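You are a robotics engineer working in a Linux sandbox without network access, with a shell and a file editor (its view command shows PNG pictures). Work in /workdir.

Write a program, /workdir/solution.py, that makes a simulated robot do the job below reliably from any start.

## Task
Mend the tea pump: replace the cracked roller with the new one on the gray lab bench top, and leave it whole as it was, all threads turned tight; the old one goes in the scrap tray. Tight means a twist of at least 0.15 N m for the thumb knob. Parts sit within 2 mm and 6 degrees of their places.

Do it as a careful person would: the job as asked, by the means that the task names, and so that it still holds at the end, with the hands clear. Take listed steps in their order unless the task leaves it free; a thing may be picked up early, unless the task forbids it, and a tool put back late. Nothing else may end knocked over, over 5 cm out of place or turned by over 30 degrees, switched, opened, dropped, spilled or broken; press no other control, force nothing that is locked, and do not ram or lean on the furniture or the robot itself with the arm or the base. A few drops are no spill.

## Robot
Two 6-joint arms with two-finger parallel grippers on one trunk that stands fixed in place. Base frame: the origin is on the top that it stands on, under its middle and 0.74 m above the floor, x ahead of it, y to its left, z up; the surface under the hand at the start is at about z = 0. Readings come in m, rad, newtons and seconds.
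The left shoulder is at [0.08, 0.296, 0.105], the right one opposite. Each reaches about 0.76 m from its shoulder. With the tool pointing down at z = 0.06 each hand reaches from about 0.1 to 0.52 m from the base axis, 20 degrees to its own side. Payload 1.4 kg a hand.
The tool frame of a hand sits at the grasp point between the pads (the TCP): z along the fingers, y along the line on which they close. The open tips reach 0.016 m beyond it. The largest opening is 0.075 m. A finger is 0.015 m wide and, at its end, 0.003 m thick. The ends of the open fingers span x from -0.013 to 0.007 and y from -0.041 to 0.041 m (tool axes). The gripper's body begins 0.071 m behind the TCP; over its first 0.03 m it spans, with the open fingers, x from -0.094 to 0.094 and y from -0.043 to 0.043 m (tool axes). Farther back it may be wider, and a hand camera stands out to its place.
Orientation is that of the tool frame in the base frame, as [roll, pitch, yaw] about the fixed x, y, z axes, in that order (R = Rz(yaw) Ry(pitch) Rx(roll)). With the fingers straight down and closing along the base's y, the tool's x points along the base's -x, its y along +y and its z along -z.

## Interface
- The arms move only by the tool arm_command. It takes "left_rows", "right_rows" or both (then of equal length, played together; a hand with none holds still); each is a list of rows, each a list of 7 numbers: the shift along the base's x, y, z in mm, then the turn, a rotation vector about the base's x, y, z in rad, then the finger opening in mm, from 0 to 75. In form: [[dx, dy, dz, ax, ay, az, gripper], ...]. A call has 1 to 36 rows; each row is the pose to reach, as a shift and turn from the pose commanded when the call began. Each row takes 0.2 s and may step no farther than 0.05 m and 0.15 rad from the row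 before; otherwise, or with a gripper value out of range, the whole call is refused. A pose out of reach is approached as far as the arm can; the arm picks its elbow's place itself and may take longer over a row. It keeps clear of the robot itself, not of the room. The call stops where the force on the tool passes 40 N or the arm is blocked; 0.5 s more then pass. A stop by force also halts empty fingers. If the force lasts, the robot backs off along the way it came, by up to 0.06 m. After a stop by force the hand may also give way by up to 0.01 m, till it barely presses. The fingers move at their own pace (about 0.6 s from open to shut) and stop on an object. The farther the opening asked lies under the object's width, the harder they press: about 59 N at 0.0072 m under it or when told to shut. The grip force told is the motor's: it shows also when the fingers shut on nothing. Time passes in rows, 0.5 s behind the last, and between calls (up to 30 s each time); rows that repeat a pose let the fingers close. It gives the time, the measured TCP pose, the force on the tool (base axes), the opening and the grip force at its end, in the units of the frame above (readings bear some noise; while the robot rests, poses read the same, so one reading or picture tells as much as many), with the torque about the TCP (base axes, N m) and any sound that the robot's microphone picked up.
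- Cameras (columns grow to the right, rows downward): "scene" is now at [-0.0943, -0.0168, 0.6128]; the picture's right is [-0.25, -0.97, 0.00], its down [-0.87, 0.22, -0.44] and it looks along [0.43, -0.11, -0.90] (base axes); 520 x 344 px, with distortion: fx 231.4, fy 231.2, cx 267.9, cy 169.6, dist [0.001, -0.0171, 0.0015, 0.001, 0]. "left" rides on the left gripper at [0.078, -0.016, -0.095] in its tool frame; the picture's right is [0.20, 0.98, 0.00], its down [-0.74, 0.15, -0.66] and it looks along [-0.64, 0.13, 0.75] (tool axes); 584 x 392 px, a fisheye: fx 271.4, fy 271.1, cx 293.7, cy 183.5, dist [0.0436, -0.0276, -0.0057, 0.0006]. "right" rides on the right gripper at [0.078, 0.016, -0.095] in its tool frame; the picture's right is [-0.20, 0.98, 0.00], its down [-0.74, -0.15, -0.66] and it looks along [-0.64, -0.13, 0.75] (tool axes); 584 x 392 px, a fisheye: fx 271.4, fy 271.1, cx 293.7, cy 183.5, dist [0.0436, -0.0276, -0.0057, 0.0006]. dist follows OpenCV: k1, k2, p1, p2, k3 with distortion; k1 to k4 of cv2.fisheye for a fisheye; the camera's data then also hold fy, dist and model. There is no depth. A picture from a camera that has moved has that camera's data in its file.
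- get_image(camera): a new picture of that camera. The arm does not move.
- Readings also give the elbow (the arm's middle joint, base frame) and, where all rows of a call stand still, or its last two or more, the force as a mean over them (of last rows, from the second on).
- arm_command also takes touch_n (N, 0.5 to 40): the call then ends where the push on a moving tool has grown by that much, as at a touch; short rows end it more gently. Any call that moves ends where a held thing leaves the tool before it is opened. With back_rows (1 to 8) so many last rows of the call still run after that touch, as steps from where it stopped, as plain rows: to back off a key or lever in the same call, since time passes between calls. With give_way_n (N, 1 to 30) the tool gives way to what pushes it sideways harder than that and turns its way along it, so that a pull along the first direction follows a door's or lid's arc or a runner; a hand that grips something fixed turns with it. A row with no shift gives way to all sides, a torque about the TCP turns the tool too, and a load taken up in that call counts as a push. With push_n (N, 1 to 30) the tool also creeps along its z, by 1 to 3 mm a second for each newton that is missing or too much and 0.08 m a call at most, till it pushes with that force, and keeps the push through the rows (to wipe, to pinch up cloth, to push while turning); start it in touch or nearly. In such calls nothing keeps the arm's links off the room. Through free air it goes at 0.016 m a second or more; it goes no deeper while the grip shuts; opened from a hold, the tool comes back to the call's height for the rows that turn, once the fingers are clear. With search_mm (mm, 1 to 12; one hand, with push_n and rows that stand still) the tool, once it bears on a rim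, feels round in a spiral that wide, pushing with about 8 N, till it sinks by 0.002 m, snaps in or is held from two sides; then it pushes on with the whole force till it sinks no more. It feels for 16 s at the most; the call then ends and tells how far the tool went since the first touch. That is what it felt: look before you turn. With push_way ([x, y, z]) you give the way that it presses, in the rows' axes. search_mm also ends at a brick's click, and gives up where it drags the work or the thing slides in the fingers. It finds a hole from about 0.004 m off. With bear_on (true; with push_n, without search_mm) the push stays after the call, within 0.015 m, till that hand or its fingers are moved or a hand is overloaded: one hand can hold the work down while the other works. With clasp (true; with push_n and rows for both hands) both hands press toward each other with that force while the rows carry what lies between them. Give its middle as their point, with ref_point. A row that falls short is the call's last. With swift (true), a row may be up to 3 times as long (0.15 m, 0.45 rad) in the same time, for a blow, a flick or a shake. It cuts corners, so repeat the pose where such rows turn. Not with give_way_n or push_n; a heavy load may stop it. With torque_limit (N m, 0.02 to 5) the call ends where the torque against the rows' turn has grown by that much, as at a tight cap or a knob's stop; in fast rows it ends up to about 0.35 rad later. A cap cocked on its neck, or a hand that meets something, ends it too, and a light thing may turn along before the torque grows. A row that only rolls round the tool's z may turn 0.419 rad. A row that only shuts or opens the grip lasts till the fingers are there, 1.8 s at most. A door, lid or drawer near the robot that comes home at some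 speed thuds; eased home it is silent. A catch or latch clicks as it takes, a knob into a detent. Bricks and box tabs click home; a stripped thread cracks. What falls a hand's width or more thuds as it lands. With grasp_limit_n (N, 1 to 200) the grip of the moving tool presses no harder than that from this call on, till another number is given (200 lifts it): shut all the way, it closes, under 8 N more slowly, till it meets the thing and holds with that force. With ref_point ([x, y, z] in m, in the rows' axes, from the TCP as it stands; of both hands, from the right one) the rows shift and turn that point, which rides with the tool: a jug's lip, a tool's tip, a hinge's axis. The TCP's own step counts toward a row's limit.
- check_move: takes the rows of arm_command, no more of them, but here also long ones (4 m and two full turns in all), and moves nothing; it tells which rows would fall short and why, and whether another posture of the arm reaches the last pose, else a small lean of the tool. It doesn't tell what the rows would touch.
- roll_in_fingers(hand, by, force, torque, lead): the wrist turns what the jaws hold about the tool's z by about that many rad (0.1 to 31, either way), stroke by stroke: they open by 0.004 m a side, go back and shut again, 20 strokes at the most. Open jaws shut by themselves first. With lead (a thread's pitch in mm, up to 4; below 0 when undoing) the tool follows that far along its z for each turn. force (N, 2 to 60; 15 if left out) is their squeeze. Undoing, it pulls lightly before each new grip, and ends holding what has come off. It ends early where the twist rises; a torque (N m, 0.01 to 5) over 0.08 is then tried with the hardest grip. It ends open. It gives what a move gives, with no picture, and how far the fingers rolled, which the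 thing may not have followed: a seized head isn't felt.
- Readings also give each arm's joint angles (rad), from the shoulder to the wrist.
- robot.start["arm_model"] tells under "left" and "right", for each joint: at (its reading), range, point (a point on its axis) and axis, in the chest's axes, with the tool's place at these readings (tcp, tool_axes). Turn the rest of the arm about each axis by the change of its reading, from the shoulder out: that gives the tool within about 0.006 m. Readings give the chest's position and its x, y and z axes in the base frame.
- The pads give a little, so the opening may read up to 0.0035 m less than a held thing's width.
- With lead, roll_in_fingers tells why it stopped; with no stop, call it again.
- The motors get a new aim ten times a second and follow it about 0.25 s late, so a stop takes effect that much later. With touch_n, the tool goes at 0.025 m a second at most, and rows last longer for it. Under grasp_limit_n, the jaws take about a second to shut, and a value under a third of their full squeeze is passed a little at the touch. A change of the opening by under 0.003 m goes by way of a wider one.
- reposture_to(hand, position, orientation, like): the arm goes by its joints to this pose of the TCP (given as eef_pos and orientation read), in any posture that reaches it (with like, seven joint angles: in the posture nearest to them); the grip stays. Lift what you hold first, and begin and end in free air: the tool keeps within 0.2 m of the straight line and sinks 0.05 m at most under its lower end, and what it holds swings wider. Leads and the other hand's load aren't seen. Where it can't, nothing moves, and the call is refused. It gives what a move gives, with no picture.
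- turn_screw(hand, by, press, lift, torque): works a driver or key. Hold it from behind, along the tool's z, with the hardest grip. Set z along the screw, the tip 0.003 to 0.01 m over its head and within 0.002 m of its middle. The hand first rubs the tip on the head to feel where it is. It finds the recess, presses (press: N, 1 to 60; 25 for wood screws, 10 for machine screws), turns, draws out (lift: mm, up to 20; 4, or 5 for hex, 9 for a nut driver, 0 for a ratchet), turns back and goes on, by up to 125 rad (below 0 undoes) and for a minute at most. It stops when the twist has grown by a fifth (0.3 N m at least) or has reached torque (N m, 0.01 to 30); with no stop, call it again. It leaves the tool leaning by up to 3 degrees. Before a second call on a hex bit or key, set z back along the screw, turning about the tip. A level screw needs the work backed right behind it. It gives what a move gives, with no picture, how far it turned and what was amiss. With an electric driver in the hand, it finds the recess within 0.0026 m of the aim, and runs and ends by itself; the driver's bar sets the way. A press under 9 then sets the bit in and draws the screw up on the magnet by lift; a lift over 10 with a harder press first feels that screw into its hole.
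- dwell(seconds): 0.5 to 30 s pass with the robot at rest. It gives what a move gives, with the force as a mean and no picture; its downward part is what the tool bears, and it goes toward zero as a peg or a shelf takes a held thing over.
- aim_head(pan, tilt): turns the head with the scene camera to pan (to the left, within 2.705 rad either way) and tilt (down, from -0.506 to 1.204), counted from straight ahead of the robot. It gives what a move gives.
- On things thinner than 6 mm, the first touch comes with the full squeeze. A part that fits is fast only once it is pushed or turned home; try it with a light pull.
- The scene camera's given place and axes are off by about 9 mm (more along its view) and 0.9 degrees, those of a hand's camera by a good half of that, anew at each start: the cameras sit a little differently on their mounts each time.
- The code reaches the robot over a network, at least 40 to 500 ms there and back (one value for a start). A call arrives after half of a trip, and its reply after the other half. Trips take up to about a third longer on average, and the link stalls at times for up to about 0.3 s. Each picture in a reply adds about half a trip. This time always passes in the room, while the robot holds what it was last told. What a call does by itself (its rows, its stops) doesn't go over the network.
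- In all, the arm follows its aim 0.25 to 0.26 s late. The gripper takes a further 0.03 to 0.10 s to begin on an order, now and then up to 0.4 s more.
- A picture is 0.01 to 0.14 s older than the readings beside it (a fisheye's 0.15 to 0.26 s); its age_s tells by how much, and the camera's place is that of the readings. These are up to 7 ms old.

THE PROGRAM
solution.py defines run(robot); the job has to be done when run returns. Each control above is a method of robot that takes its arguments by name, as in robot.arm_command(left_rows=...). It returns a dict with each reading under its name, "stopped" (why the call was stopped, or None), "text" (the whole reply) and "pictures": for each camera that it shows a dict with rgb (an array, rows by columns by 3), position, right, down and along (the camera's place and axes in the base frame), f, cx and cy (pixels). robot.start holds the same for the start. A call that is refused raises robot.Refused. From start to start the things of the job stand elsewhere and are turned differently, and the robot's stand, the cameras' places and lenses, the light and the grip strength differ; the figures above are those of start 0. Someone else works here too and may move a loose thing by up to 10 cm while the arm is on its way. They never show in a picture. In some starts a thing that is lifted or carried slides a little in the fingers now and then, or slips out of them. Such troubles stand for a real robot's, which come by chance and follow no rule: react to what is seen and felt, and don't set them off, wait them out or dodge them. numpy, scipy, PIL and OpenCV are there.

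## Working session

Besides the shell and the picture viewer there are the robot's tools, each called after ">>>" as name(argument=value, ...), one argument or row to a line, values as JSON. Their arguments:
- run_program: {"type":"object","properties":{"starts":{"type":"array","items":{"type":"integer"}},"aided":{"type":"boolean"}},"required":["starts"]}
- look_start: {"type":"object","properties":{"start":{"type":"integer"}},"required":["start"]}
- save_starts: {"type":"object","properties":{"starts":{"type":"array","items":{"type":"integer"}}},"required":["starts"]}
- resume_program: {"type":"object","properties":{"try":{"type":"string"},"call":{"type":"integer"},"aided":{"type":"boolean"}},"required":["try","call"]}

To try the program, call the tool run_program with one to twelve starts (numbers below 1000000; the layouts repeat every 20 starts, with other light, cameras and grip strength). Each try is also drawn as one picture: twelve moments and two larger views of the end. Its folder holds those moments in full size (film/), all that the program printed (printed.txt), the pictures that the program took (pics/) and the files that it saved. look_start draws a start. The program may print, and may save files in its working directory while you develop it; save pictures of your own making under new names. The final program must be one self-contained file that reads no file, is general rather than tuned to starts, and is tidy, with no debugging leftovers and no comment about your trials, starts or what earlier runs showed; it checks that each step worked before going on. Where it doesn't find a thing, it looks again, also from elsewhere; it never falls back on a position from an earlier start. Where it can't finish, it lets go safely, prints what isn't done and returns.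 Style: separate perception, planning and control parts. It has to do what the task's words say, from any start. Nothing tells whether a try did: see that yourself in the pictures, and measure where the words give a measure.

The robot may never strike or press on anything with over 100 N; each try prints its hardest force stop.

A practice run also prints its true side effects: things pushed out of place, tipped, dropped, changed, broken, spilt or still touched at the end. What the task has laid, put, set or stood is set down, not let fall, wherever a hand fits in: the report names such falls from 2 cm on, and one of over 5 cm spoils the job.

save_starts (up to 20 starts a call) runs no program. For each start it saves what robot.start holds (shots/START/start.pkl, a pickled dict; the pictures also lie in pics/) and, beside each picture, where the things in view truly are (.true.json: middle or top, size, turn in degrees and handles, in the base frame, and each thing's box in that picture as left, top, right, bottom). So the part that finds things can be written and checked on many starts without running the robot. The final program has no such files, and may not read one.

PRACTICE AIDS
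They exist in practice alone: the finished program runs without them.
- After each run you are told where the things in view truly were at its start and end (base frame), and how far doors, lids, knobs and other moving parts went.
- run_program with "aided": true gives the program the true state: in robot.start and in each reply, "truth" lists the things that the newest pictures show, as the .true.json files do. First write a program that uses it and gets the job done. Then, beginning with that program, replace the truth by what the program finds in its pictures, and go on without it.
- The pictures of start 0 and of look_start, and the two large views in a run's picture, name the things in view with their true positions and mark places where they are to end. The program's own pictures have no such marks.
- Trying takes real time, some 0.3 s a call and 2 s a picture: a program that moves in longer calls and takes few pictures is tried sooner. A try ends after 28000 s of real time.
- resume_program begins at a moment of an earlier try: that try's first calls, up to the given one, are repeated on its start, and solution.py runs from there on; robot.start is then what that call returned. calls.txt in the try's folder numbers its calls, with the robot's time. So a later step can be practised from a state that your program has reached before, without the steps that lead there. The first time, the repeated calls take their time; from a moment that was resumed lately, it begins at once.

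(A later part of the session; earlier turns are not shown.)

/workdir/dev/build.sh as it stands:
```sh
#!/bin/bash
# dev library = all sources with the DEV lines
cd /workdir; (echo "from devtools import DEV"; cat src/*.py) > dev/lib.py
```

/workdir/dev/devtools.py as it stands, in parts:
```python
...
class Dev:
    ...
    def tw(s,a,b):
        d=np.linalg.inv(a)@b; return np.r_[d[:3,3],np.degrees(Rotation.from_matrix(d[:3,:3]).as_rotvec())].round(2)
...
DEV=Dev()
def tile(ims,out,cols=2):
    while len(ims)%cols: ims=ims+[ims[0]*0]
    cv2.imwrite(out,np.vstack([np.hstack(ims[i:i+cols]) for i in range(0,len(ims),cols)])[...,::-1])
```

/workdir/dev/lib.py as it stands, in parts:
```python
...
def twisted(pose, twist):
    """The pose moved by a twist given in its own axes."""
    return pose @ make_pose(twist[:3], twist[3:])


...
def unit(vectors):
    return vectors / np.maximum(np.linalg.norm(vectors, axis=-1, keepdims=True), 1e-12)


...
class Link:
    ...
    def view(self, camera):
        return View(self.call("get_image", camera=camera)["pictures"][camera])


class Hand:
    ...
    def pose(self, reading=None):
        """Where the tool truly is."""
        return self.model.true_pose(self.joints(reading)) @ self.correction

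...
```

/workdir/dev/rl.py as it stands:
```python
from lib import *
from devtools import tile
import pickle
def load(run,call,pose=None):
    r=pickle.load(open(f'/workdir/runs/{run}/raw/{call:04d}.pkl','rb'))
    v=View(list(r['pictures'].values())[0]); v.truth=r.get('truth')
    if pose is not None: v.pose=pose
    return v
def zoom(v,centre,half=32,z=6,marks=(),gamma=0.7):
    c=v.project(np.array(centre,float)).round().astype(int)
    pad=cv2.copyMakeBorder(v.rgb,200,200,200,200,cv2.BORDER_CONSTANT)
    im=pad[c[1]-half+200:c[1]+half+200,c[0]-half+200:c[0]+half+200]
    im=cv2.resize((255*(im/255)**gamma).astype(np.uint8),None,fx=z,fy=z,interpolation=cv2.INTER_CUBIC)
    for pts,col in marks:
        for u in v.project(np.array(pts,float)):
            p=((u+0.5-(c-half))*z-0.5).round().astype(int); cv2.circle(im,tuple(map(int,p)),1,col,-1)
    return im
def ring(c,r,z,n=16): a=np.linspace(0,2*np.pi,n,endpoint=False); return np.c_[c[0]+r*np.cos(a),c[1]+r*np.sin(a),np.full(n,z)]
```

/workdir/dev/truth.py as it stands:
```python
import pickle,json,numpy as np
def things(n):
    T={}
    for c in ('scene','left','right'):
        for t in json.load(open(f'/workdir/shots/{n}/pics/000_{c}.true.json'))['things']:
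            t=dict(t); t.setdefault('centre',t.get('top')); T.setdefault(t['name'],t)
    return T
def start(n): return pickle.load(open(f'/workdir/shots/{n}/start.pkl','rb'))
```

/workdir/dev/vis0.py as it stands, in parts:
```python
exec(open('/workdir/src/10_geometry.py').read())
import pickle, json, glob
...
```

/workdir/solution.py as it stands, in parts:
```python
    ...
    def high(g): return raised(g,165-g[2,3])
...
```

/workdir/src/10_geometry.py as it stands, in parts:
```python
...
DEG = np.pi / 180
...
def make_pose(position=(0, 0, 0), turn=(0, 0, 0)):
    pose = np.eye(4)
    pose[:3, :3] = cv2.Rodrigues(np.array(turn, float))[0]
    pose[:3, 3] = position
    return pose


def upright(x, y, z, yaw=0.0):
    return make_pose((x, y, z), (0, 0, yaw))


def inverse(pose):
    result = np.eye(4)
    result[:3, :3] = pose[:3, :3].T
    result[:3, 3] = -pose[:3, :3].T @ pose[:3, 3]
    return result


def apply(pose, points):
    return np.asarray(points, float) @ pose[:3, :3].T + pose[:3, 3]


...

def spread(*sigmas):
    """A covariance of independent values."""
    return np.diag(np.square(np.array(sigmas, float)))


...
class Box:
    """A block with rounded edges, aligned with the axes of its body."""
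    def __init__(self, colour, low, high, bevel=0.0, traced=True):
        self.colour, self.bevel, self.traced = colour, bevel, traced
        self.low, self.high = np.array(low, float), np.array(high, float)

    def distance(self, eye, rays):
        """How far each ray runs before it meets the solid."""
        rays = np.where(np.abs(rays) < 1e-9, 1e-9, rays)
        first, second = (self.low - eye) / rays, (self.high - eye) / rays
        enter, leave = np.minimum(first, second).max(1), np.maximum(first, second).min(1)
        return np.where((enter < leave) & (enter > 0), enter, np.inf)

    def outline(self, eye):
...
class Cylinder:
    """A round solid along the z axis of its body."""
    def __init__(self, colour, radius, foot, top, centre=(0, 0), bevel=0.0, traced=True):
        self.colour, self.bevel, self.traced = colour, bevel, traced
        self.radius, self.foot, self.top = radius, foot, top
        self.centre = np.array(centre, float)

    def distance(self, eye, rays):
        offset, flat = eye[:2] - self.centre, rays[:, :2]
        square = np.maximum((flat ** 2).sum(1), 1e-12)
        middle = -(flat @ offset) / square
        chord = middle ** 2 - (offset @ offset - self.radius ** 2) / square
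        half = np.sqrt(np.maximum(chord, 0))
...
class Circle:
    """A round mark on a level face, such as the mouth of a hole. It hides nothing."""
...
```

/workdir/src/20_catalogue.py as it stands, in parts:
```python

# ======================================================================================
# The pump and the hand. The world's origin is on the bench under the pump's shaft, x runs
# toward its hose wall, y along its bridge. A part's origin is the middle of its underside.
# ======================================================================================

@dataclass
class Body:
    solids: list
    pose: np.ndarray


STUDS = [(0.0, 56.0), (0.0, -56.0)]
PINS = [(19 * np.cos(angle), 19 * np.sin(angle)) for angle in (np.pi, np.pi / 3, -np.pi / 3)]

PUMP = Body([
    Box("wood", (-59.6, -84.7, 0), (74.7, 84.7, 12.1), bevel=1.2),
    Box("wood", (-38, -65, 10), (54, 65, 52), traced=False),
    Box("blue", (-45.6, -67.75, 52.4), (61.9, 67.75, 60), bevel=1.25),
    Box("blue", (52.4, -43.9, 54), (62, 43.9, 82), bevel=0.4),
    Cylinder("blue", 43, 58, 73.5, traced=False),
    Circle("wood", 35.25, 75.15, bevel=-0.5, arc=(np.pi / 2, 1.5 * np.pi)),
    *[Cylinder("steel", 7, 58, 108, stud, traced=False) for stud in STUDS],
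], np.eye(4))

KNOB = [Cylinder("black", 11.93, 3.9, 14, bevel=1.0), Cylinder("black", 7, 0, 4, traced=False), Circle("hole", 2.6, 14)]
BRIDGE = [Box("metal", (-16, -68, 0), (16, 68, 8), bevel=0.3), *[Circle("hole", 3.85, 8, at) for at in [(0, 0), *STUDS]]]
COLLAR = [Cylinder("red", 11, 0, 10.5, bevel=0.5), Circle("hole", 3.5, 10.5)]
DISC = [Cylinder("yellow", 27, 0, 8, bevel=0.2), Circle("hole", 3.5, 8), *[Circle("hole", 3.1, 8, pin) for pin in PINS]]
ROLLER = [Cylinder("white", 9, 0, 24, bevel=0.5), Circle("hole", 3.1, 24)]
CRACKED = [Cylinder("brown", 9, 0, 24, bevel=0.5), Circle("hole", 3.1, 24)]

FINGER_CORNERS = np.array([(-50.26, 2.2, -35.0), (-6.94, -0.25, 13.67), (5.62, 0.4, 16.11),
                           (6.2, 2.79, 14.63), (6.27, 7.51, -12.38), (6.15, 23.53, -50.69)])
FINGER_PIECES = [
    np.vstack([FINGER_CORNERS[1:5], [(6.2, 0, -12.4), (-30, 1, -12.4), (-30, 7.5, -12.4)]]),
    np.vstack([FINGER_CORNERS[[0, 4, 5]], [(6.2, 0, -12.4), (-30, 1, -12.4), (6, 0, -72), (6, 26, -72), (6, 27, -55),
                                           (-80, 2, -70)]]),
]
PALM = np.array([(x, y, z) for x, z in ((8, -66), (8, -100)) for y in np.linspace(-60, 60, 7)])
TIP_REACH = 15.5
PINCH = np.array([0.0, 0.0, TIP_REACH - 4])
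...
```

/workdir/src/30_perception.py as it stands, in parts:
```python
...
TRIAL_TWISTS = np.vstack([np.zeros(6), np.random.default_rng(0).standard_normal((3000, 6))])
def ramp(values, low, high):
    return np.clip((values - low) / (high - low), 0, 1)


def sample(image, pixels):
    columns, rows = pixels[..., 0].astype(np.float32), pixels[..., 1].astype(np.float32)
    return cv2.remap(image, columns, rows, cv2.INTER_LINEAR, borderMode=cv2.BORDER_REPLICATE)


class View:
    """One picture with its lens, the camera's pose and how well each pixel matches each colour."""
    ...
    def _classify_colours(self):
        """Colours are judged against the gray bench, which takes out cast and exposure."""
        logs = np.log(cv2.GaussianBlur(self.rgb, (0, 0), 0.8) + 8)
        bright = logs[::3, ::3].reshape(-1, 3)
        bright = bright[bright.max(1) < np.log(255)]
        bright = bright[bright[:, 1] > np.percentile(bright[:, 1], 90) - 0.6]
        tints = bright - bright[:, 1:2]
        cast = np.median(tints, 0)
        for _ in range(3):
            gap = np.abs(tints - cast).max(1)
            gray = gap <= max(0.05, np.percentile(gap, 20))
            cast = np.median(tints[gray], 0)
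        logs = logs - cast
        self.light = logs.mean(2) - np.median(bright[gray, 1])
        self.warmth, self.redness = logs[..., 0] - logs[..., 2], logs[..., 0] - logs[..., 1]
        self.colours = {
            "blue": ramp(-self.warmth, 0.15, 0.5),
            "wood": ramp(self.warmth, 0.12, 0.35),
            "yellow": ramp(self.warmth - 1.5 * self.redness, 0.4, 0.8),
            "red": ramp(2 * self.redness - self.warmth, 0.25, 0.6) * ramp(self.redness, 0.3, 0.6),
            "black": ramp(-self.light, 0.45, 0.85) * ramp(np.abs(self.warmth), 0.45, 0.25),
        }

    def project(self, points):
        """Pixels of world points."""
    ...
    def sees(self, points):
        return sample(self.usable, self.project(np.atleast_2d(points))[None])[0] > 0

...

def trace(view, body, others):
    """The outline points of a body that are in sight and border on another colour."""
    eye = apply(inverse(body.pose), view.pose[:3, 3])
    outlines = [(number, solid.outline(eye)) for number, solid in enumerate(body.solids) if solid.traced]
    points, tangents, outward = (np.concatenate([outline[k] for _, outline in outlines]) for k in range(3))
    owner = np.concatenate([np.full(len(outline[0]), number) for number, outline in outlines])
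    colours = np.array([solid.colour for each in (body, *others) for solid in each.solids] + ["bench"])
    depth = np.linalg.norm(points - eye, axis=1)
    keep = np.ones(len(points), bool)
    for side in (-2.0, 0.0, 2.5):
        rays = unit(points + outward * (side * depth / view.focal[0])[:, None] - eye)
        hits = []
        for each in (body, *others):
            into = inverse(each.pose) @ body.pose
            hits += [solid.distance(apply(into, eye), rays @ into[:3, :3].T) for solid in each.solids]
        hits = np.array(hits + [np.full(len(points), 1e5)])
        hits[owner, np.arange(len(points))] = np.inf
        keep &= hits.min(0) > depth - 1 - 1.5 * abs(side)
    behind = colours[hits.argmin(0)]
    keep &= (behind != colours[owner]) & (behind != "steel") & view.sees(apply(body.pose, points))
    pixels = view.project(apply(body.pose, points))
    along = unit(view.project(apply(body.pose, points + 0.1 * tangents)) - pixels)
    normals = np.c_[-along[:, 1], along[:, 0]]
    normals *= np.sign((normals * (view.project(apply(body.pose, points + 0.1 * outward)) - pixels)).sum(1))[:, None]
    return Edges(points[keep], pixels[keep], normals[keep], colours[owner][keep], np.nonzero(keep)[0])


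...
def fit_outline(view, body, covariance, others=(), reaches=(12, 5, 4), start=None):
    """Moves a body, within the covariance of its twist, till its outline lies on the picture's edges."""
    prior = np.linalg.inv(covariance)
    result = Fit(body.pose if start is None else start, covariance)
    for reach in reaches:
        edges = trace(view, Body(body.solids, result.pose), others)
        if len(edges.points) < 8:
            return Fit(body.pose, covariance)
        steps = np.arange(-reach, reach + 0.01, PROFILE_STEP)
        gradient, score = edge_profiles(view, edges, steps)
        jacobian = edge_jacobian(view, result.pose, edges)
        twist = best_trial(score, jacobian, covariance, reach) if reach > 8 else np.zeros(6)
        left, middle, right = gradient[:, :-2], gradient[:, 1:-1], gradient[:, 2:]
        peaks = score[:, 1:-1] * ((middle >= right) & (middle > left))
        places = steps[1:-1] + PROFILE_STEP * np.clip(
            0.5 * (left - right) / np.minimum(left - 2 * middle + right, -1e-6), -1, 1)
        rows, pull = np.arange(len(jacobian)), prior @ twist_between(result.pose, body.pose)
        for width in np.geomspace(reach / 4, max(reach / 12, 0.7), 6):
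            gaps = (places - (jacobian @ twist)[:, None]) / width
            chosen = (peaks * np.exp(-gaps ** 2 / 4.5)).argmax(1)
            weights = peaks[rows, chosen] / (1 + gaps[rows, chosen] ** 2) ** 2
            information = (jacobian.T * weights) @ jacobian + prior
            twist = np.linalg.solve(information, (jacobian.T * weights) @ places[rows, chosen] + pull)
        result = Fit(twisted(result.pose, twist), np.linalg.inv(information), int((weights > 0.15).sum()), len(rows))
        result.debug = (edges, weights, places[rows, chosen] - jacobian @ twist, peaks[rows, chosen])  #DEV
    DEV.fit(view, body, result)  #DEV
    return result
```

View /workdir/v/a.png

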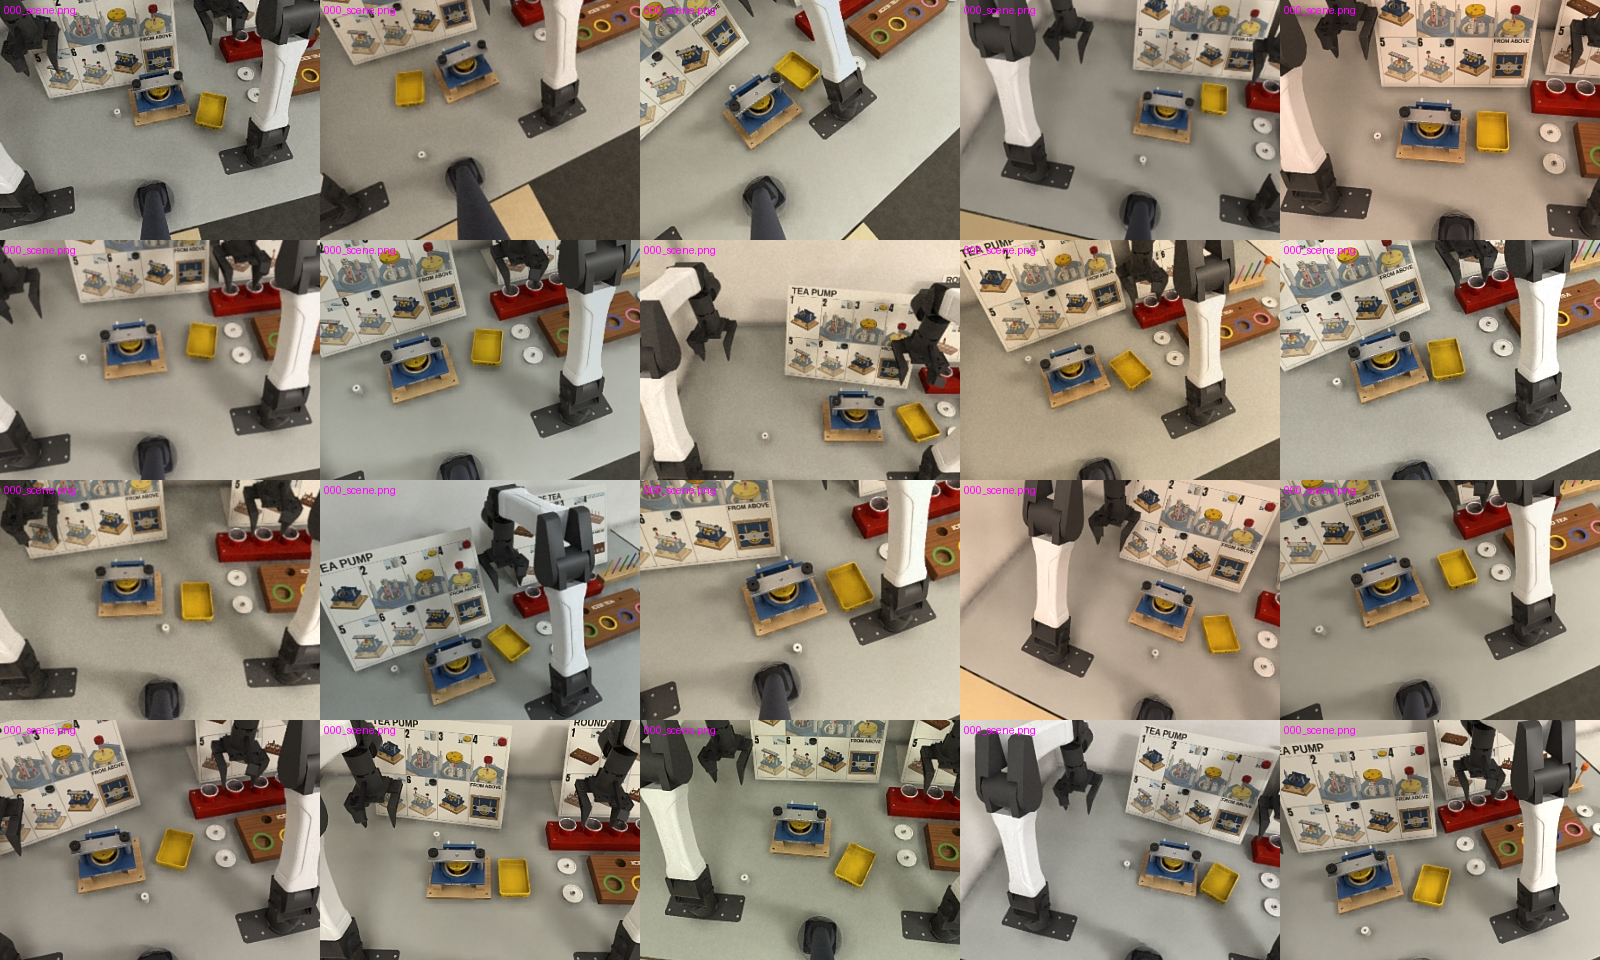

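```bash
cd /workdir; python3 - <<'E'
p='src/10_geometry.py'; s=open(p).read()
s=s.replace('''        self.low, self.high = np.array(low, float), np.array(high, float)

''','''        self.low, self.high = np.array(low, float), np.array(high, float)
        self.foot, self.top = low[2], high[2]

    def beside(self, points):
        """How far each point lies outside the solid, seen from above."""
        beyond = np.maximum(self.low[:2] - points[..., :2], points[..., :2] - self.high[:2])
        return np.linalg.norm(np.maximum(beyond, 0), axis=-1) + np.minimum(beyond.max(-1), 0)

''')
s=s.replace('''        self.centre = np.array(centre, float)

    def distance(self, eye, rays):
        offset, flat''','''        self.centre = np.array(centre, float)

    def beside(self, points):
        return np.linalg.norm(points[..., :2] - self.centre, axis=-1) - self.radius

    def distance(self, eye, rays):
        offset, flat''')
s=s.replace('''def spread(*sigmas):''','''def tilt_of(pose):
    return np.arccos(np.clip(pose[2, 2], -1, 1))


def apart(first, second):
    """The distance between two poses, seen from above."""
    return np.linalg.norm(first[:2, 3] - second[:2, 3])


def level_grid(centre, radius, cell, height=0.0):
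    """A square of points on a level plane, as rows (along y) by columns (along x) by 3."""
    steps = cell * np.arange(-int(radius / cell), int(radius / cell) + 1)
    x, y = np.meshgrid(centre[0] + steps, centre[1] + steps)
    return np.dstack([x, y, np.full_like(x, height)])


def spread(*sigmas):''')
open(p,'w').write(s)

p='src/20_catalogue.py'; s=open(p).read()
a=s.index('@dataclass'); b=s.index('FINGER_CORNERS')
s=s[:a]+'''@dataclass(eq=False)
class Body:
    """Solids that move as one. A body is recognised by the top face of its first solid."""

    solids: list
    pose: np.ndarray = None
    name: str = ""
    period: float = 0.0  # the turn after which it looks the same; 0 if it is round

    def holes(self):
        return [solid for solid in self.solids if solid.colour == "hole"]

    def clearance(self, points):
        """How far each world point is from the body."""
        local = apply(inverse(self.pose), points)
        return np.min([np.maximum(solid.beside(local), np.maximum(solid.foot - local[..., 2], local[..., 2] - solid.top))
                       for solid in self.solids if not isinstance(solid, Circle)], axis=0)

    def at(self, pose):
        return replace(self, pose=pose)


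@dataclass(eq=False)
class Part(Body):
    width: float = 0.0  # between the fingers
    pinch: float = 0.0  # the height at which it is gripped
    tips: tuple = ()  # the heights of the tips over which it is threaded
    seat: np.ndarray = None  # its pose in the whole pump

    @property
    def height(self):
        return self.solids[0].top

    def seated_at(self, spot, height):
        return replace(self, pose=upright(*spot, height), seat=upright(*spot, height))


STUDS = [(0.0, 56.0), (0.0, -56.0)]
PINS = [(19 * np.cos(angle), 19 * np.sin(angle)) for angle in (np.pi, np.pi / 3, -np.pi / 3)]
SHAFT = (0.0, 0.0)
STUD_TIP, SHAFT_TIP, PIN_TIP = 125.0, 116.5, 97.5
ROLLER_SEAT, DISC_SEAT, COLLAR_SEAT, BRIDGE_SEAT, KNOB_SEAT = 65.0, 89.0, 97.0, 108.0, 116.0
THREAD_LENGTH, THREAD_PITCH = 5.0, 0.8
TRAY_FLOOR = 4.0

PUMP = Body([
    Box("blue", (-45.6, -67.75, 52.4), (61.9, 67.75, 60), bevel=1.25),
    Box("blue", (52.4, -43.9, 54), (62, 43.9, 82), bevel=0.4),
    Box("wood", (-59.6, -84.7, 0), (74.7, 84.7, 12.1), bevel=1.2),
    Box("wood", (-38, -65, 10), (54, 65, 52), traced=False),
    Cylinder("blue", 43, 58, 73.5, traced=False),
    Circle("wood", 35.25, 75.15, bevel=-0.5, arc=(np.pi / 2, 1.5 * np.pi)),
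    *[Cylinder("steel", 7, 58, BRIDGE_SEAT, stud, traced=False) for stud in STUDS],
    *[Cylinder("steel", 2.5, 58, STUD_TIP, stud, traced=False) for stud in STUDS],
    *[Cylinder("steel", 2.5, 58, PIN_TIP, pin, traced=False) for pin in PINS],
    Cylinder("steel", 3, 58, SHAFT_TIP, traced=False),
], np.eye(4), "pump", 2 * np.pi)

TRAY = Body([Box("yellow", (-40, -55, 0), (40, 55, 25), bevel=2.0)], None, "scrap tray", np.pi)

KNOB = Part([Cylinder("black", 11.93, 3.9, 14, bevel=1.0), Cylinder("black", 7, 0, 4, traced=False),
             Circle("bore", 2.6, 14)], None, "thumb knob", 0.0, 24, 7.0, (STUD_TIP,))
BRIDGE = Part([Box("metal", (-16, -68, 0), (16, 68, 8), bevel=0.3),
               *[Circle("hole", 3.85, 8, spot) for spot in (SHAFT, *STUDS)]],
              None, "bridge", np.pi, 32, 5.0, (STUD_TIP, SHAFT_TIP))
COLLAR = Part([Cylinder("red", 11, 0, 10.5, bevel=0.5), Circle("hole", 3.4, 10.5)],
              None, "shaft collar", 0.0, 22, 6.0, (SHAFT_TIP,))
DISC = Part([Cylinder("yellow", 27, 0, 8, bevel=0.2), Circle("hole", 3.5, 8),
             *[Circle("hole", 3.1, 8, pin) for pin in PINS]],
            None, "rotor disc", 2 * np.pi / 3, 54, 5.3, (SHAFT_TIP, PIN_TIP))
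ROLLER = Part([Cylinder("white", 9, 0, 24, bevel=0.5), Circle("hole", 3.1, 24)],
              None, "new roller", 0.0, 18, 18.5, (PIN_TIP,))
CRACKED = replace(ROLLER, solids=[Cylinder("brown", 9, 0, 24, bevel=0.5), *ROLLER.holes()], name="cracked roller")

'''+s[b:]
open(p,'w').write(s)

p='src/30_perception.py'; s=open(p).read()
s=s.replace('''            "black": ramp(-self.light, 0.45, 0.85) * ramp(np.abs(self.warmth), 0.45, 0.25),
        }
''','''            "black": ramp(-self.light, 0.3, 1.7) * ramp(np.abs(self.warmth), 0.45, 0.25),
        }

    def gray(self):
        return ramp(np.abs(self.warmth), 0.3, 0.15) * ramp(np.abs(self.redness), 0.2, 0.1)

    def match(self, colour):
        """How well each pixel matches the top face of a thing of that colour."""
        if colour in ("white", "metal"):
            levels = np.clip(80 * self.light + 180, 0, 255).astype(np.uint8)
            return ramp(levels - cv2.medianBlur(levels, 61).astype(np.float32), 3, 16) * self.gray()
        if colour == "brown":
            return ramp(self.redness, 0.3, 0.42) * ramp(self.warmth - self.redness, 0.15, 0.3)
        if colour == "black":
            return ramp(self.colours["black"], 0.1, 0.4)
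        return self.colours[colour]

    def bare(self):
        """Which pixels look like the bare bench: gray, neither dark nor patterned."""
        rough = cv2.morphologyEx(self.light.astype(np.float32), cv2.MORPH_GRADIENT, np.ones((3, 3)))
        return (self.gray() > 0.9) & (rough < 0.11) & (self.light > -0.7) & (self.usable > 0)
''')
s=s.replace('''    return cv2.remap(image, columns''','''    return cv2.remap(image.astype(np.float32, copy=False), columns''')
s=s.replace("[None])[0] > 0","[None])[0] > 0.5")
open(p,'w').write(s)
open('src/35_finding.py','w').write('''

# ======================================================================================
# Perception: finding things on the bench
# ======================================================================================

CELL = 2.0
STANDING = spread(4, 4, 1.2, 0.3 * DEG, 0.3 * DEG, 5 * DEG)


def likely_poses(view, body, centre, radius, count=6):
    """Upright poses near a place at which the top face has its colour and its holes, the best first."""
    face = body.solids[0]
    cells = level_grid(centre, radius + 60, CELL, centre[2] + face.top)
    pixels = view.project(cells)
    seen = sample(view.usable, pixels)
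    match, light = sample(view.match(face.colour), pixels) * seen, sample(view.light, pixels)
    ring = np.abs(np.linalg.norm(level_grid((0, 0), 6, CELL), axis=2) - 6) < 0.5
    pits = ramp(cv2.erode(light, ring.astype(np.uint8)) - light, 0, 0.2) * seen
    pits = cv2.GaussianBlur(cv2.dilate(pits, np.ones((3, 3))), (0, 0), 0.6)

    yaws = np.arange(0, max(body.period, DEG), (3 if body.holes() else 10) * DEG)
    best, best_yaw = np.zeros(seen.shape), np.zeros(seen.shape)
    for yaw in yaws:
        outside = face.beside(apply(upright(0, 0, 0, -yaw), level_grid((0, 0), 110, CELL)))
        inner, outer = outside < -1, (outside > 3) & (outside < 11)
        score = cv2.filter2D(match, -1, inner / inner.sum() - outer / outer.sum())
        offsets = [apply(upright(0, 0, 0, yaw), (*hole.centre, 0))[1::-1] / CELL for hole in body.holes()]
        if offsets:
            score += 0.7 * np.min([ndimage.shift(pits, -np.round(offset), order=0) for offset in offsets], axis=0)
        best, best_yaw = np.maximum(best, score), np.where(score > best, yaw, best_yaw)

    best[np.linalg.norm(cells[..., :2] - np.asarray(centre)[:2], axis=2) > radius] = 0
    poses = []
    while len(poses) < count and best.max() > 0.25:
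        peak = np.unravel_index(best.argmax(), best.shape)
        poses.append(upright(*cells[peak][:2], centre[2], best_yaw[peak]))
        DEV.scores = DEV.scores + [best.max()] if len(poses) > 1 else [best.max()]  #DEV
        best[np.linalg.norm(cells - cells[peak], axis=2) < 20] = 0
    return poses
''')
E
bash dev/build.sh; cd dev; cat > sc.py <<'E'
from rl import *
from truth import *
import time
ims=[]
fitted=[BRIDGE.seated_at(SHAFT,108),DISC.seated_at(SHAFT,89)]+[KNOB.seated_at(s,116) for s in STUDS]
for n in range(20):
    st=start(n); T=things(n); v=View(st['pictures']['scene']); P=np.r_[np.array(T['bearing bridge']['centre'][:2])*1000,0]
    t=time.time(); c=likely_poses(v,PUMP,(280,0,0),300,3); sc=DEV.scores
    fits=[]
    for p in c:
        for k in (0,1):
            q=p@upright(8,0,0,k*np.pi)@upright(-8,0,0)
            fits.append(fit_outline(v,PUMP.at(q),spread(8,8,2,.3*DEG,.3*DEG,6*DEG),[b.at(q@b.pose) for b in fitted],(14,9,4,3)))
    f=max(fits,key=lambda f:f.matched)
    print(n,np.round(sc,2),[(g.matched,g.traced) for g in fits],DEV.tw(make_pose(P),f.pose),round(time.time()-t,1))
    v.pose=inverse(f.pose)@v.pose; v.fits=[]
    for b,k in ((TRAY,'scrap tray'),(ROLLER,'roller')):
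        c=likely_poses(v,b,(0,0,0),400,4); tr=np.array(T[k]['centre'][:2])*1000-P[:2]
        print('    ',k,[((p[:2,3]-tr).round().astype(int).tolist(),round(float(s),2)) for p,s in zip(c,DEV.scores)])
    g=level_grid((0,0),400,4.); px=v.project(g)
    im=sample(v.rgb,px); bare=sample(v.bare(),px)>0.5; im[~bare]*=[1,.5,.5]; ims.append(im.astype(np.uint8).transpose(1,0,2)[::-1,::-1])
tile([cv2.resize(i,None,fx=1.5,fy=1.5) for i in ims],'../v/a.png',5)
E
python3 sc.py
```

```text
0 [0.36 0.36 0.34] [(158, 228), (156, 223), (159, 207), (162, 230), (40, 235), (139, 228)] [  8.45 -10.51   0.83  -0.04   0.03  -0.6 ] 0.8
     scrap tray [([-9, 4], 0.93), ([-27, 14], 0.65), ([9, -6], 0.64), ([-9, 24], 0.47)]
     roller [([-5, 0], 1.23), ([-187, 218], 0.84), ([-61, -412], 0.74), ([103, -192], 0.74)]
1 [0.37 0.37 0.37] [(211, 248), (151, 213), (156, 193), (247, 272), (186, 227), (147, 241)] [ 7.89 -6.78  2.19 -0.09  0.01  1.43] 0.7
     scrap tray [([-4, -1], 0.94), ([-24, 5], 0.63), ([16, -7], 0.63), ([8, 15], 0.5)]
     roller [([2, 0], 1.46), ([438, -216], 0.75), ([-154, -110], 0.73), ([198, -492], 0.72)]
2 [0.33 0.33 0.32] [(162, 232), (155, 226), (158, 219), (167, 228), (54, 288), (31, 167)] [-6.03 -3.38 -0.91 -0.02 -0.02 -0.08] 0.7
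     scrap tray [([-6, 3], 0.95), ([14, 7], 0.63), ([-26, 1], 0.62), ([6, -13], 0.5)]
     roller [([0, -1], 1.4), ([-344, 101], 0.78), ([-110, -47], 0.74), ([164, -17], 0.73)]
3 [0.38 0.38 0.37] [(163, 231), (142, 222), (142, 210), (166, 234), (145, 207), (137, 250)] [31.92 11.73  0.57  0.05  0.01  0.23] 0.7
     scrap tray [([-9, -2], 0.83), ([11, -2], 0.76), ([-29, -2], 0.68), ([31, -2], 0.57)]
     roller [([-8, -2], 1.14), ([-52, -294], 0.83), ([458, -230], 0.7), ([262, -8], 0.63)]
4 [0.35 0.35 0.34] [(160, 231), (139, 221), (142, 206), (174, 233), (48, 279), (37, 169)] [16.86 -2.48 -0.27 -0.05 -0.03 -0.28] 0.7
     scrap tray [([-7, 0], 0.96), ([-27, 0], 0.71), ([13, 0], 0.7), ([-47, 0], 0.52)]
     roller [([-2, 1], 1.49), ([-132, 61], 0.8), ([-266, -249], 0.77), ([-272, -185], 0.77)]
5 [0.37 0.37 0.37] [(188, 235), (164, 225), (160, 222), (191, 251), (160, 213), (155, 252)] [ 9.59  1.74  1.49 -0.07  0.05 -0.65] 0.7
     scrap tray [([-6, 0], 0.89), ([-26, 6], 0.66), ([14, -6], 0.65), ([4, -24], 0.48)]
     roller [([-4, 2], 1.13), ([-204, 112], 0.77), ([106, -100], 0.69), ([0, -122], 0.69)]
6 [0.36 0.36 0.32] [(148, 235), (157, 238), (144, 225), (146, 242), (41, 294), (39, 196)] [ 5.18  6.14 -0.37  0.08 -0.04  0.5 ] 0.7
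     scrap tray [([-13, 5], 0.92), ([7, -1], 0.63), ([-29, 17], 0.61), ([-33, -3], 0.5)]
     roller [([-5, -3], 1.48), ([217, -217], 0.72), ([-193, 85], 0.72), ([-43, -201], 0.7)]
7 [0.31 0.31 0.27] [(152, 257), (138, 229), (131, 225), (151, 260), (154, 218), (147, 229)] [ 24.72  -4.34  -0.78  -0.06  -0.04 179.53] 0.7
     scrap tray [([26, 381], 0.92), ([46, 387], 0.57), ([6, 375], 0.55), ([14, 397], 0.51)]
     roller [([121, -503], 1.11), ([349, -407], 0.88), ([-143, 21], 0.72), ([239, -13], 0.7)]
8 [0.37 0.37 0.35] [(159, 226), (162, 225), (168, 212), (166, 227), (54, 262), (54, 216)] [  38.89   -4.5     1.88   -0.03   -0.13 -179.79] 0.7
     scrap tray [([88, 311], 0.93), ([108, 315], 0.64), ([68, 309], 0.62), ([100, 295], 0.49)]
     roller [([-217, -220], 1.0), ([87, -412], 0.7), ([-63, -70], 0.7), ([-379, 58], 0.69)]
9 [0.39 0.39 0.38] [(152, 232), (128, 228), (127, 210), (161, 237), (38, 268), (35, 192)] [16.01 -5.32  1.07  0.    0.03 -1.07] 0.7
     scrap tray [([-8, 1], 0.9), ([-28, 5], 0.68), ([12, -1], 0.66), ([-48, 9], 0.49)]
     roller [([-3, 5], 1.6), ([-205, 187], 0.75), ([213, -179], 0.71), ([73, -53], 0.7)]
10 [0.34 0.34 0.34] [(159, 242), (159, 226), (161, 212), (159, 240), (47, 250), (44, 174)] [ 10.86   4.28  -0.33   0.07   0.05 179.76] 0.8
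     scrap tray [([84, 352], 0.97), ([104, 352], 0.69), ([64, 352], 0.67), ([124, 352], 0.5)]
     roller [([232, 183], 1.16), ([312, -107], 0.84), ([-140, 77], 0.71), ([160, 129], 0.7)]
11 [0.36 0.36 0.34] [(126, 229), (128, 259), (133, 251), (131, 233), (53, 281), (25, 187)] [  10.52   13.65    1.15   -0.02    0.04 -179.78] 0.8
     scrap tray [([-50, 339], 0.89), ([-30, 345], 0.59), ([-70, 331], 0.58), ([-38, 323], 0.49)]
     roller [([-129, -323], 0.95), ([-125, -219], 0.68), ([-259, -113], 0.68), ([-467, -203], 0.66)]
12 [0.35 0.35 0.35] [(44, 286), (37, 189), (178, 244), (124, 226), (126, 222), (179, 247)] [13.47  4.06  3.59  0.13  0.   -0.33] 0.8
     scrap tray [([-5, -4], 0.96), ([-25, -4], 0.69), ([15, -4], 0.68), ([-45, -4], 0.5)]
     roller [([-5, -2], 1.51), ([-117, 50], 0.82), ([31, -302], 0.77), ([-239, 64], 0.76)]
13 [0.35 0.35 0.33] [(180, 235), (148, 238), (153, 228), (154, 237), (47, 287), (47, 218)] [-10.88   1.34  -0.8    0.05   0.13  -0.58] 0.7
     scrap tray [([-6, 4], 0.97), ([-24, -6], 0.62), ([12, 14], 0.62), ([10, -8], 0.52)]
     roller [([4, -2], 0.98), ([370, 230], 0.73), ([376, -66], 0.72), ([-60, -304], 0.71)]
14 [0.38 0.38 0.34] [(169, 226), (167, 229), (165, 228), (168, 234), (57, 264), (55, 190)] [ 28.58  -3.57   0.61   0.09   0.24 179.72] 0.7
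     scrap tray [([0, 383], 0.95), ([20, 381], 0.7), ([-20, 383], 0.68), ([40, 381], 0.51)]
     roller [([78, -373], 1.36), ([-216, -225], 0.71), ([412, -293], 0.71), ([232, -489], 0.7)]
15 [0.36 0.36 0.34] [(157, 233), (151, 227), (141, 219), (155, 239), (162, 191), (173, 248)] [  2.4  -13.13   0.02  -0.13  -0.06   0.15] 0.7
     scrap tray [([-10, 3], 0.93), ([8, -7], 0.66), ([-28, 13], 0.64), ([6, 15], 0.48)]
     roller [([-5, 0], 1.48), ([-81, 274], 0.8), ([317, 358], 0.77), ([-217, 48], 0.74)]
16 [0.38 0.38 0.38] [(186, 233), (161, 219), (160, 203), (188, 240), (48, 248), (152, 249)] [9.77 8.32 0.35 0.08 0.08 0.1 ] 0.7
     scrap tray [([-9, 0], 0.95), ([-29, 0], 0.71), ([11, 0], 0.7), ([-49, 0], 0.52)]
     roller [([2, 4], 1.0), ([-340, 120], 0.81), ([-340, -430], 0.76), ([-478, -128], 0.74)]
17 [0.37 0.37 0.35] [(163, 226), (162, 230), (151, 220), (161, 232), (171, 192), (173, 240)] [11.84 -6.37 -0.28 -0.08 -0.04  0.56] 0.7
     scrap tray [([-8, 2], 0.94), ([-28, 10], 0.63), ([12, -4], 0.63), ([0, -20], 0.5)]
     roller [([-4, 0], 1.41), ([-44, -480], 0.78), ([454, -334], 0.75), ([464, -260], 0.7)]
18 [0.35 0.35 0.34] [(152, 241), (168, 247), (168, 229), (157, 248), (47, 289), (146, 242)] [  14.71    8.48    0.64   -0.09   -0.06 -178.47] 0.7
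     scrap tray [([29, 293], 0.94), ([11, 303], 0.63), ([47, 283], 0.62), ([49, 303], 0.51)]
     roller [([29, -261], 0.97), ([211, 115], 0.76), ([-231, -7], 0.7), ([339, -113], 0.7)]
19 [0.37 0.36 0.36] [(174, 244), (170, 237), (170, 220), (174, 243), (51, 249), (44, 197)] [ 9.1   8.29 -0.43 -0.1  -0.    0.31] 0.7
     scrap tray [([-7, 1], 0.96), ([-25, 11], 0.65), ([11, -9], 0.63), ([-7, 21], 0.49)]
     roller [([-5, -2], 1.55), ([-197, -46], 0.81), ([-61, 176], 0.73), ([323, -146], 0.73)]
```

View /workdir/v/a.png

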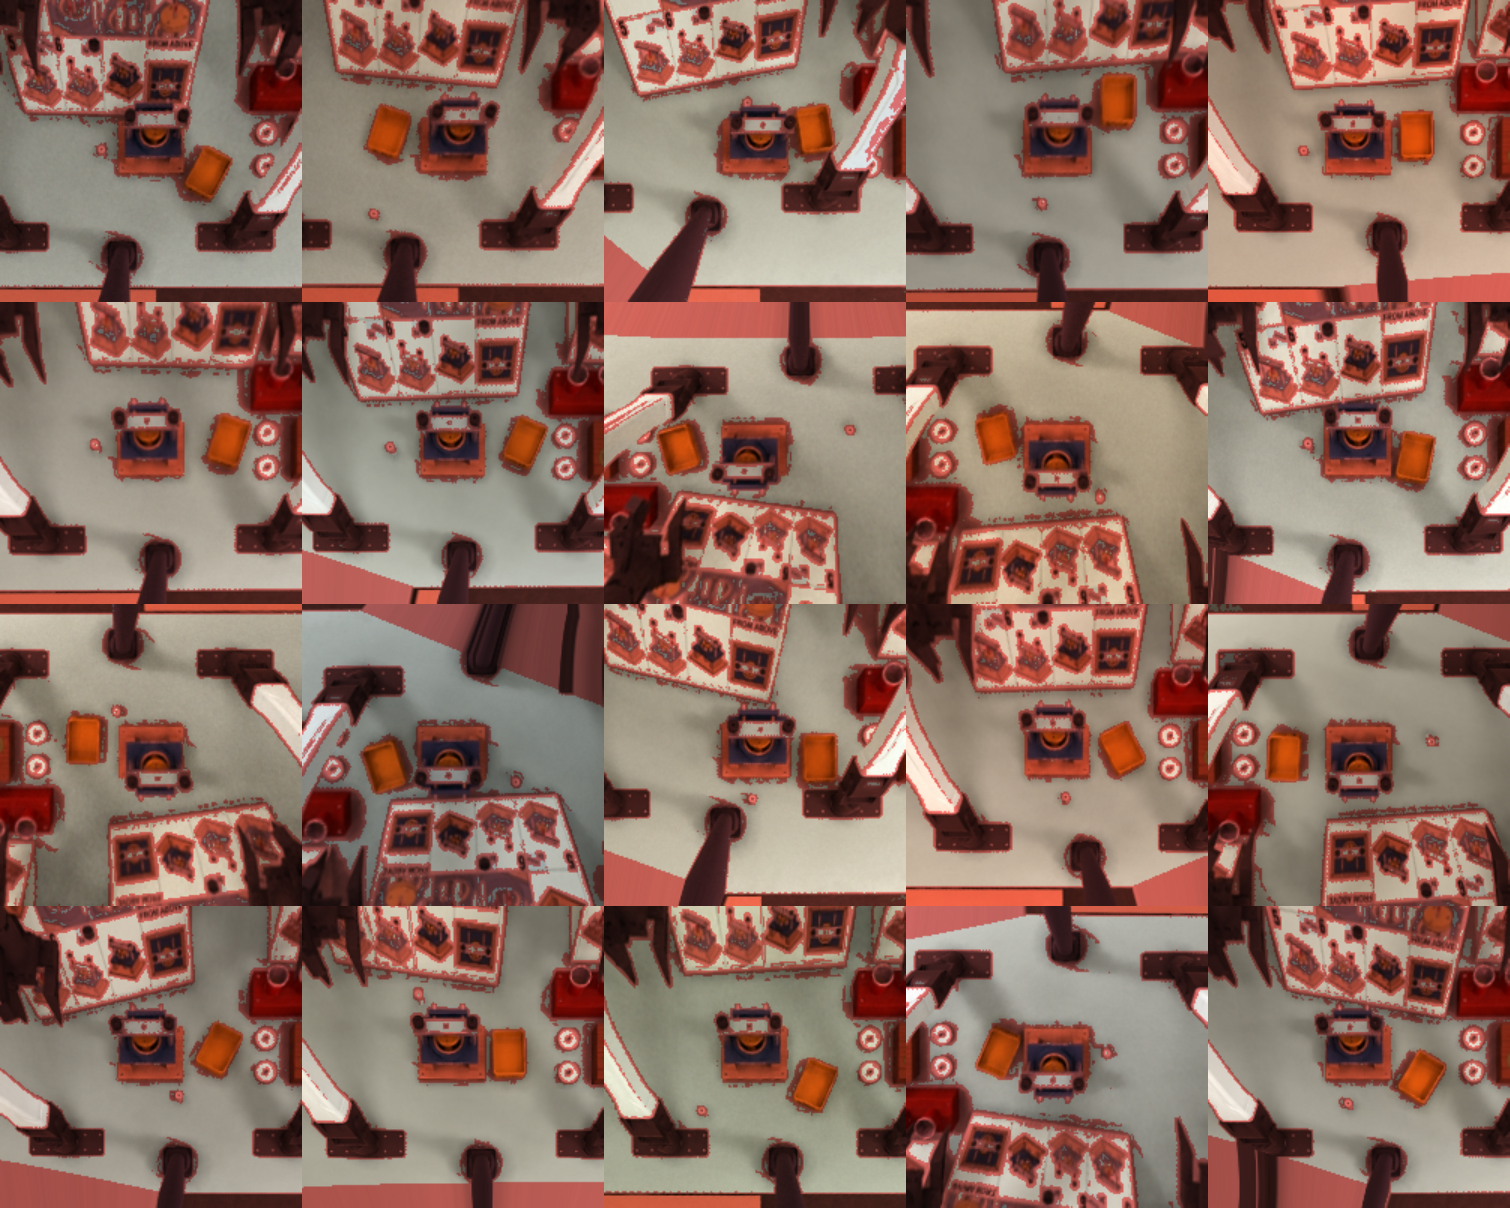

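```bash
cd /workdir; python3 - <<'E'
p='src/30_perception.py'; s=open(p).read()
s=s.replace('''def trace(view, body, others):''','''def cast_rays(bodies, eye, rays):
    """How far each ray runs to each solid, and the solids' colours; the bench comes last."""
    hits = []
    for body in bodies:
        into = inverse(body.pose)
        hits += [solid.distance(apply(into, eye), rays @ into[:3, :3].T) for solid in body.solids]
    colours = [solid.colour for body in bodies for solid in body.solids]
    return np.array(hits + [np.full(len(rays), 1e5)]), np.array(colours + ["bench"])


def trace(view, body, others):''')
s=s.replace('''    colours = np.array([solid.colour for each in (body, *others) for solid in each.solids] + ["bench"])
''','')
s=s.replace('''        hits = []
        for each in (body, *others):
            into = inverse(each.pose) @ body.pose
            hits += [solid.distance(apply(into, eye), rays @ into[:3, :3].T) for solid in each.solids]
        hits = np.array(hits + [np.full(len(points), 1e5)])
''','''        hits, colours = cast_rays((body, *others), view.pose[:3, 3], rays @ body.pose[:3, :3].T)
''')
s=s.replace("Body(body.solids, result.pose)","body.at(result.pose)")
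s+='''

def match_colours(view, bodies, covariance):
    """A rough search: the move of the bodies that best lays their colours on the picture's, and its score."""
    eye, move = view.pose[:3, 3], np.eye(4)
    for scale in (1.0, 0.3, 0.1, 0.04):
        rays = unit(level_grid(move[:3, 3], 120, 7.0, 70).reshape(-1, 3) - eye)
        hits, colours = cast_rays([body.at(move @ body.pose) for body in bodies], eye, rays)
        points, colours = apply(inverse(move), eye + rays * hits.min(0)[:, None]), colours[hits.argmin(0)]
        trials = np.array([twisted(move, twist) for twist in scale * TRIAL_TWISTS[:1200] @ np.linalg.cholesky(covariance).T])
        scores = []
        for colour in sorted(set(colours) & set(view.colours)):
            moved = points[colours == colour] @ trials[:, :3, :3].transpose(0, 2, 1) + trials[:, None, :3, 3]
            scores.append(sample(view.match(colour) * view.usable, view.project(moved)).mean(1))
        scores = np.mean(scores, axis=0)
        move = trials[scores.argmax()]
    return move, scores.max()
'''
open(p,'w').write(s)
E
bash dev/build.sh; cd dev; cat > sc.py <<'E'
from rl import *
from truth import *
import time
fitted=[BRIDGE.seated_at(SHAFT,108),DISC.seated_at(SHAFT,89)]+[KNOB.seated_at(s,116) for s in STUDS]
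for n in range(20):
    st=start(n); T=things(n); v=View(st['pictures']['scene']); P=np.r_[np.array(T['bearing bridge']['centre'][:2])*1000,0]
    t=time.time(); g=upright(280,0,0); v.pose=inverse(g)@v.pose
    m,s=match_colours(v,[PUMP,*fitted],spread(80,120,.1,1e-4,1e-4,15*DEG))
    v.pose=inverse(m)@v.pose
    m2,s2=match_colours(v,[PUMP,*fitted],spread(8,8,.1,1e-4,1e-4,12*DEG)); v.pose=inverse(m2)@v.pose
    f=fit_outline(v,PUMP,spread(3,3,1,.3*DEG,.3*DEG,3*DEG),fitted,(4,3))
    v.pose=inverse(f.pose)@v.pose; out=[]
    for b,k in ((TRAY,'scrap tray'),(ROLLER,'roller')):
        c=likely_poses(v,b,(0,0,0),400,4); tr=np.array(T[k]['centre'][:2])*1000-P[:2]
        ff=fit_outline(v,b.at(c[0]),STANDING,[PUMP,*fitted],(5,3))
        out+=[(c[0][:2,3]-tr).round(),(ff.pose[:2,3]-tr).round(),round(ff.support,2)]
    print(n,round(s,2),round(s2,2),DEV.tw(make_pose(P),g@m)[[0,1,5]],DEV.tw(make_pose(P),g@m@m2@f.pose)[[0,1,5]],round(f.support,2),round(time.time()-t,1),*out)
E
python3 sc.py
```

```text
0 0.84 0.85 [ 3.19 -8.54 -1.12] [  2.75 -10.38  -0.47] 0.93 1.2 [-3.  4.] [1. 2.] 0.74 [1. 0.] [2. 1.] 0.92
1 0.76 0.83 [ 7.98 -7.19 -5.37] [ 8.84 -7.2   1.42] 0.93 1.2 [-4.  1.] [1. 2.] 0.73 [2. 2.] [1. 2.] 0.75
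2 0.87 0.87 [-8.58 -1.19 -1.84] [-7.81 -3.27 -0.15] 0.85 1.1 [-4.  5.] [-0.  2.] 0.55 [ 0. -1.] [ 1. -1.] 0.95
3 0.83 0.83 [28.93 10.83  0.07] [32.52 12.4   0.36] 0.72 1.2 [ 1. -4.] [ 2. -6.] 0.84 [-8. -2.] [-8. -1.] 0.83
4 0.85 0.86 [10.78 -3.66 -0.94] [12.05 -2.59 -0.57] 0.91 1.2 [-3.  0.] [ 1. -0.] 0.55 [0. 1.] [1. 1.] 0.66
5 0.84 0.84 [ 5.43  2.54 -0.15] [ 3.9   2.05 -0.52] 0.74 1.1 [0. 0.] [ 6. -2.] 0.94 [4. 2.] [4. 3.] 0.86
6 0.87 0.86 [-2.18  3.88  0.98] [-0.94  5.25  0.79] 0.96 1.1 [-5.  7.] [-3.  7.] 0.5 [ 3. -1.] [ 3. -1.] 0.76
7 0.87 0.86 [ 3.11 -1.82 -0.64] [ 3.32 -3.87 -0.31] 0.86 0.8 [-2.  9.] [1. 5.] 0.43 [ 1. -3.] [ 2. -4.] 0.97
8 0.87 0.86 [19.42 -4.    0.26] [18.22 -4.56  0.24] 0.89 0.9 [-4.  1.] [-0.  1.] 0.45 [5. 0.] [6. 1.] 0.61
9 0.86 0.86 [14.82 -4.75 -0.19] [16.69 -5.72 -1.11] 0.69 0.8 [-8.  1.] [-3.  1.] 0.91 [-3.  5.] [-3.  6.] 0.76
10 0.84 0.84 [-10.79   3.81  -1.53] [-10.54   4.25  -0.06] 0.93 0.9 [-4.  4.] [-2.  5.] 0.47 [2. 1.] [2. 1.] 0.83
11 0.86 0.86 [-6.27 10.37  1.79] [-4.14  7.42  0.14] 0.58 0.9 [-2.  1.] [ 4. -1.] 0.62 [ 1. 11.] [ 2. 11.] 0.8
12 0.86 0.86 [12.11 -0.4   0.61] [14.58 -1.85 -0.5 ] 0.55 1.0 [-5.  0.] [-1. -2.] 0.76 [-7.  2.] [-6.  3.] 0.93
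13 0.83 0.84 [-11.52  -0.42  -1.12] [-10.76   0.78  -0.5 ] 0.87 1.0 [-6.  4.] [-5.  3.] 0.43 [4. 0.] [3. 0.] 0.92
14 0.86 0.87 [ 7.52 -2.44  1.05] [ 7.68 -3.26 -0.2 ] 0.98 0.9 [-4.  3.] [0. 3.] 0.48 [ 0. -1.] [1. 0.] 0.83
15 0.87 0.86 [ -3.94 -12.98   1.37] [ -3.47 -12.89   0.2 ] 0.95 0.9 [-4.  3.] [0. 1.] 0.67 [1. 0.] [1. 1.] 0.89
16 0.86 0.87 [ 6.38  7.76 -0.32] [5.11 8.22 0.29] 0.81 1.0 [-5.  0.] [0. 0.] 0.88 [6. 2.] [7. 3.] 0.82
17 0.84 0.85 [ 5.02 -6.39  1.54] [ 5.58 -6.42  0.51] 0.95 1.0 [-2.  2.] [2. 1.] 0.8 [0. 0.] [ 1. -0.] 0.9
18 0.85 0.85 [-5.27  8.3   1.45] [-5.77  7.83  1.46] 0.86 1.1 [-5.  5.] [-2.  4.] 0.68 [ 3. -1.] [2. 0.] 0.75
19 0.88 0.88 [3.07 7.36 0.23] [3.25 7.96 0.48] 0.94 1.0 [-3.  3.] [-1.  2.] 0.74 [1. 0.] [1. 0.] 0.83
```

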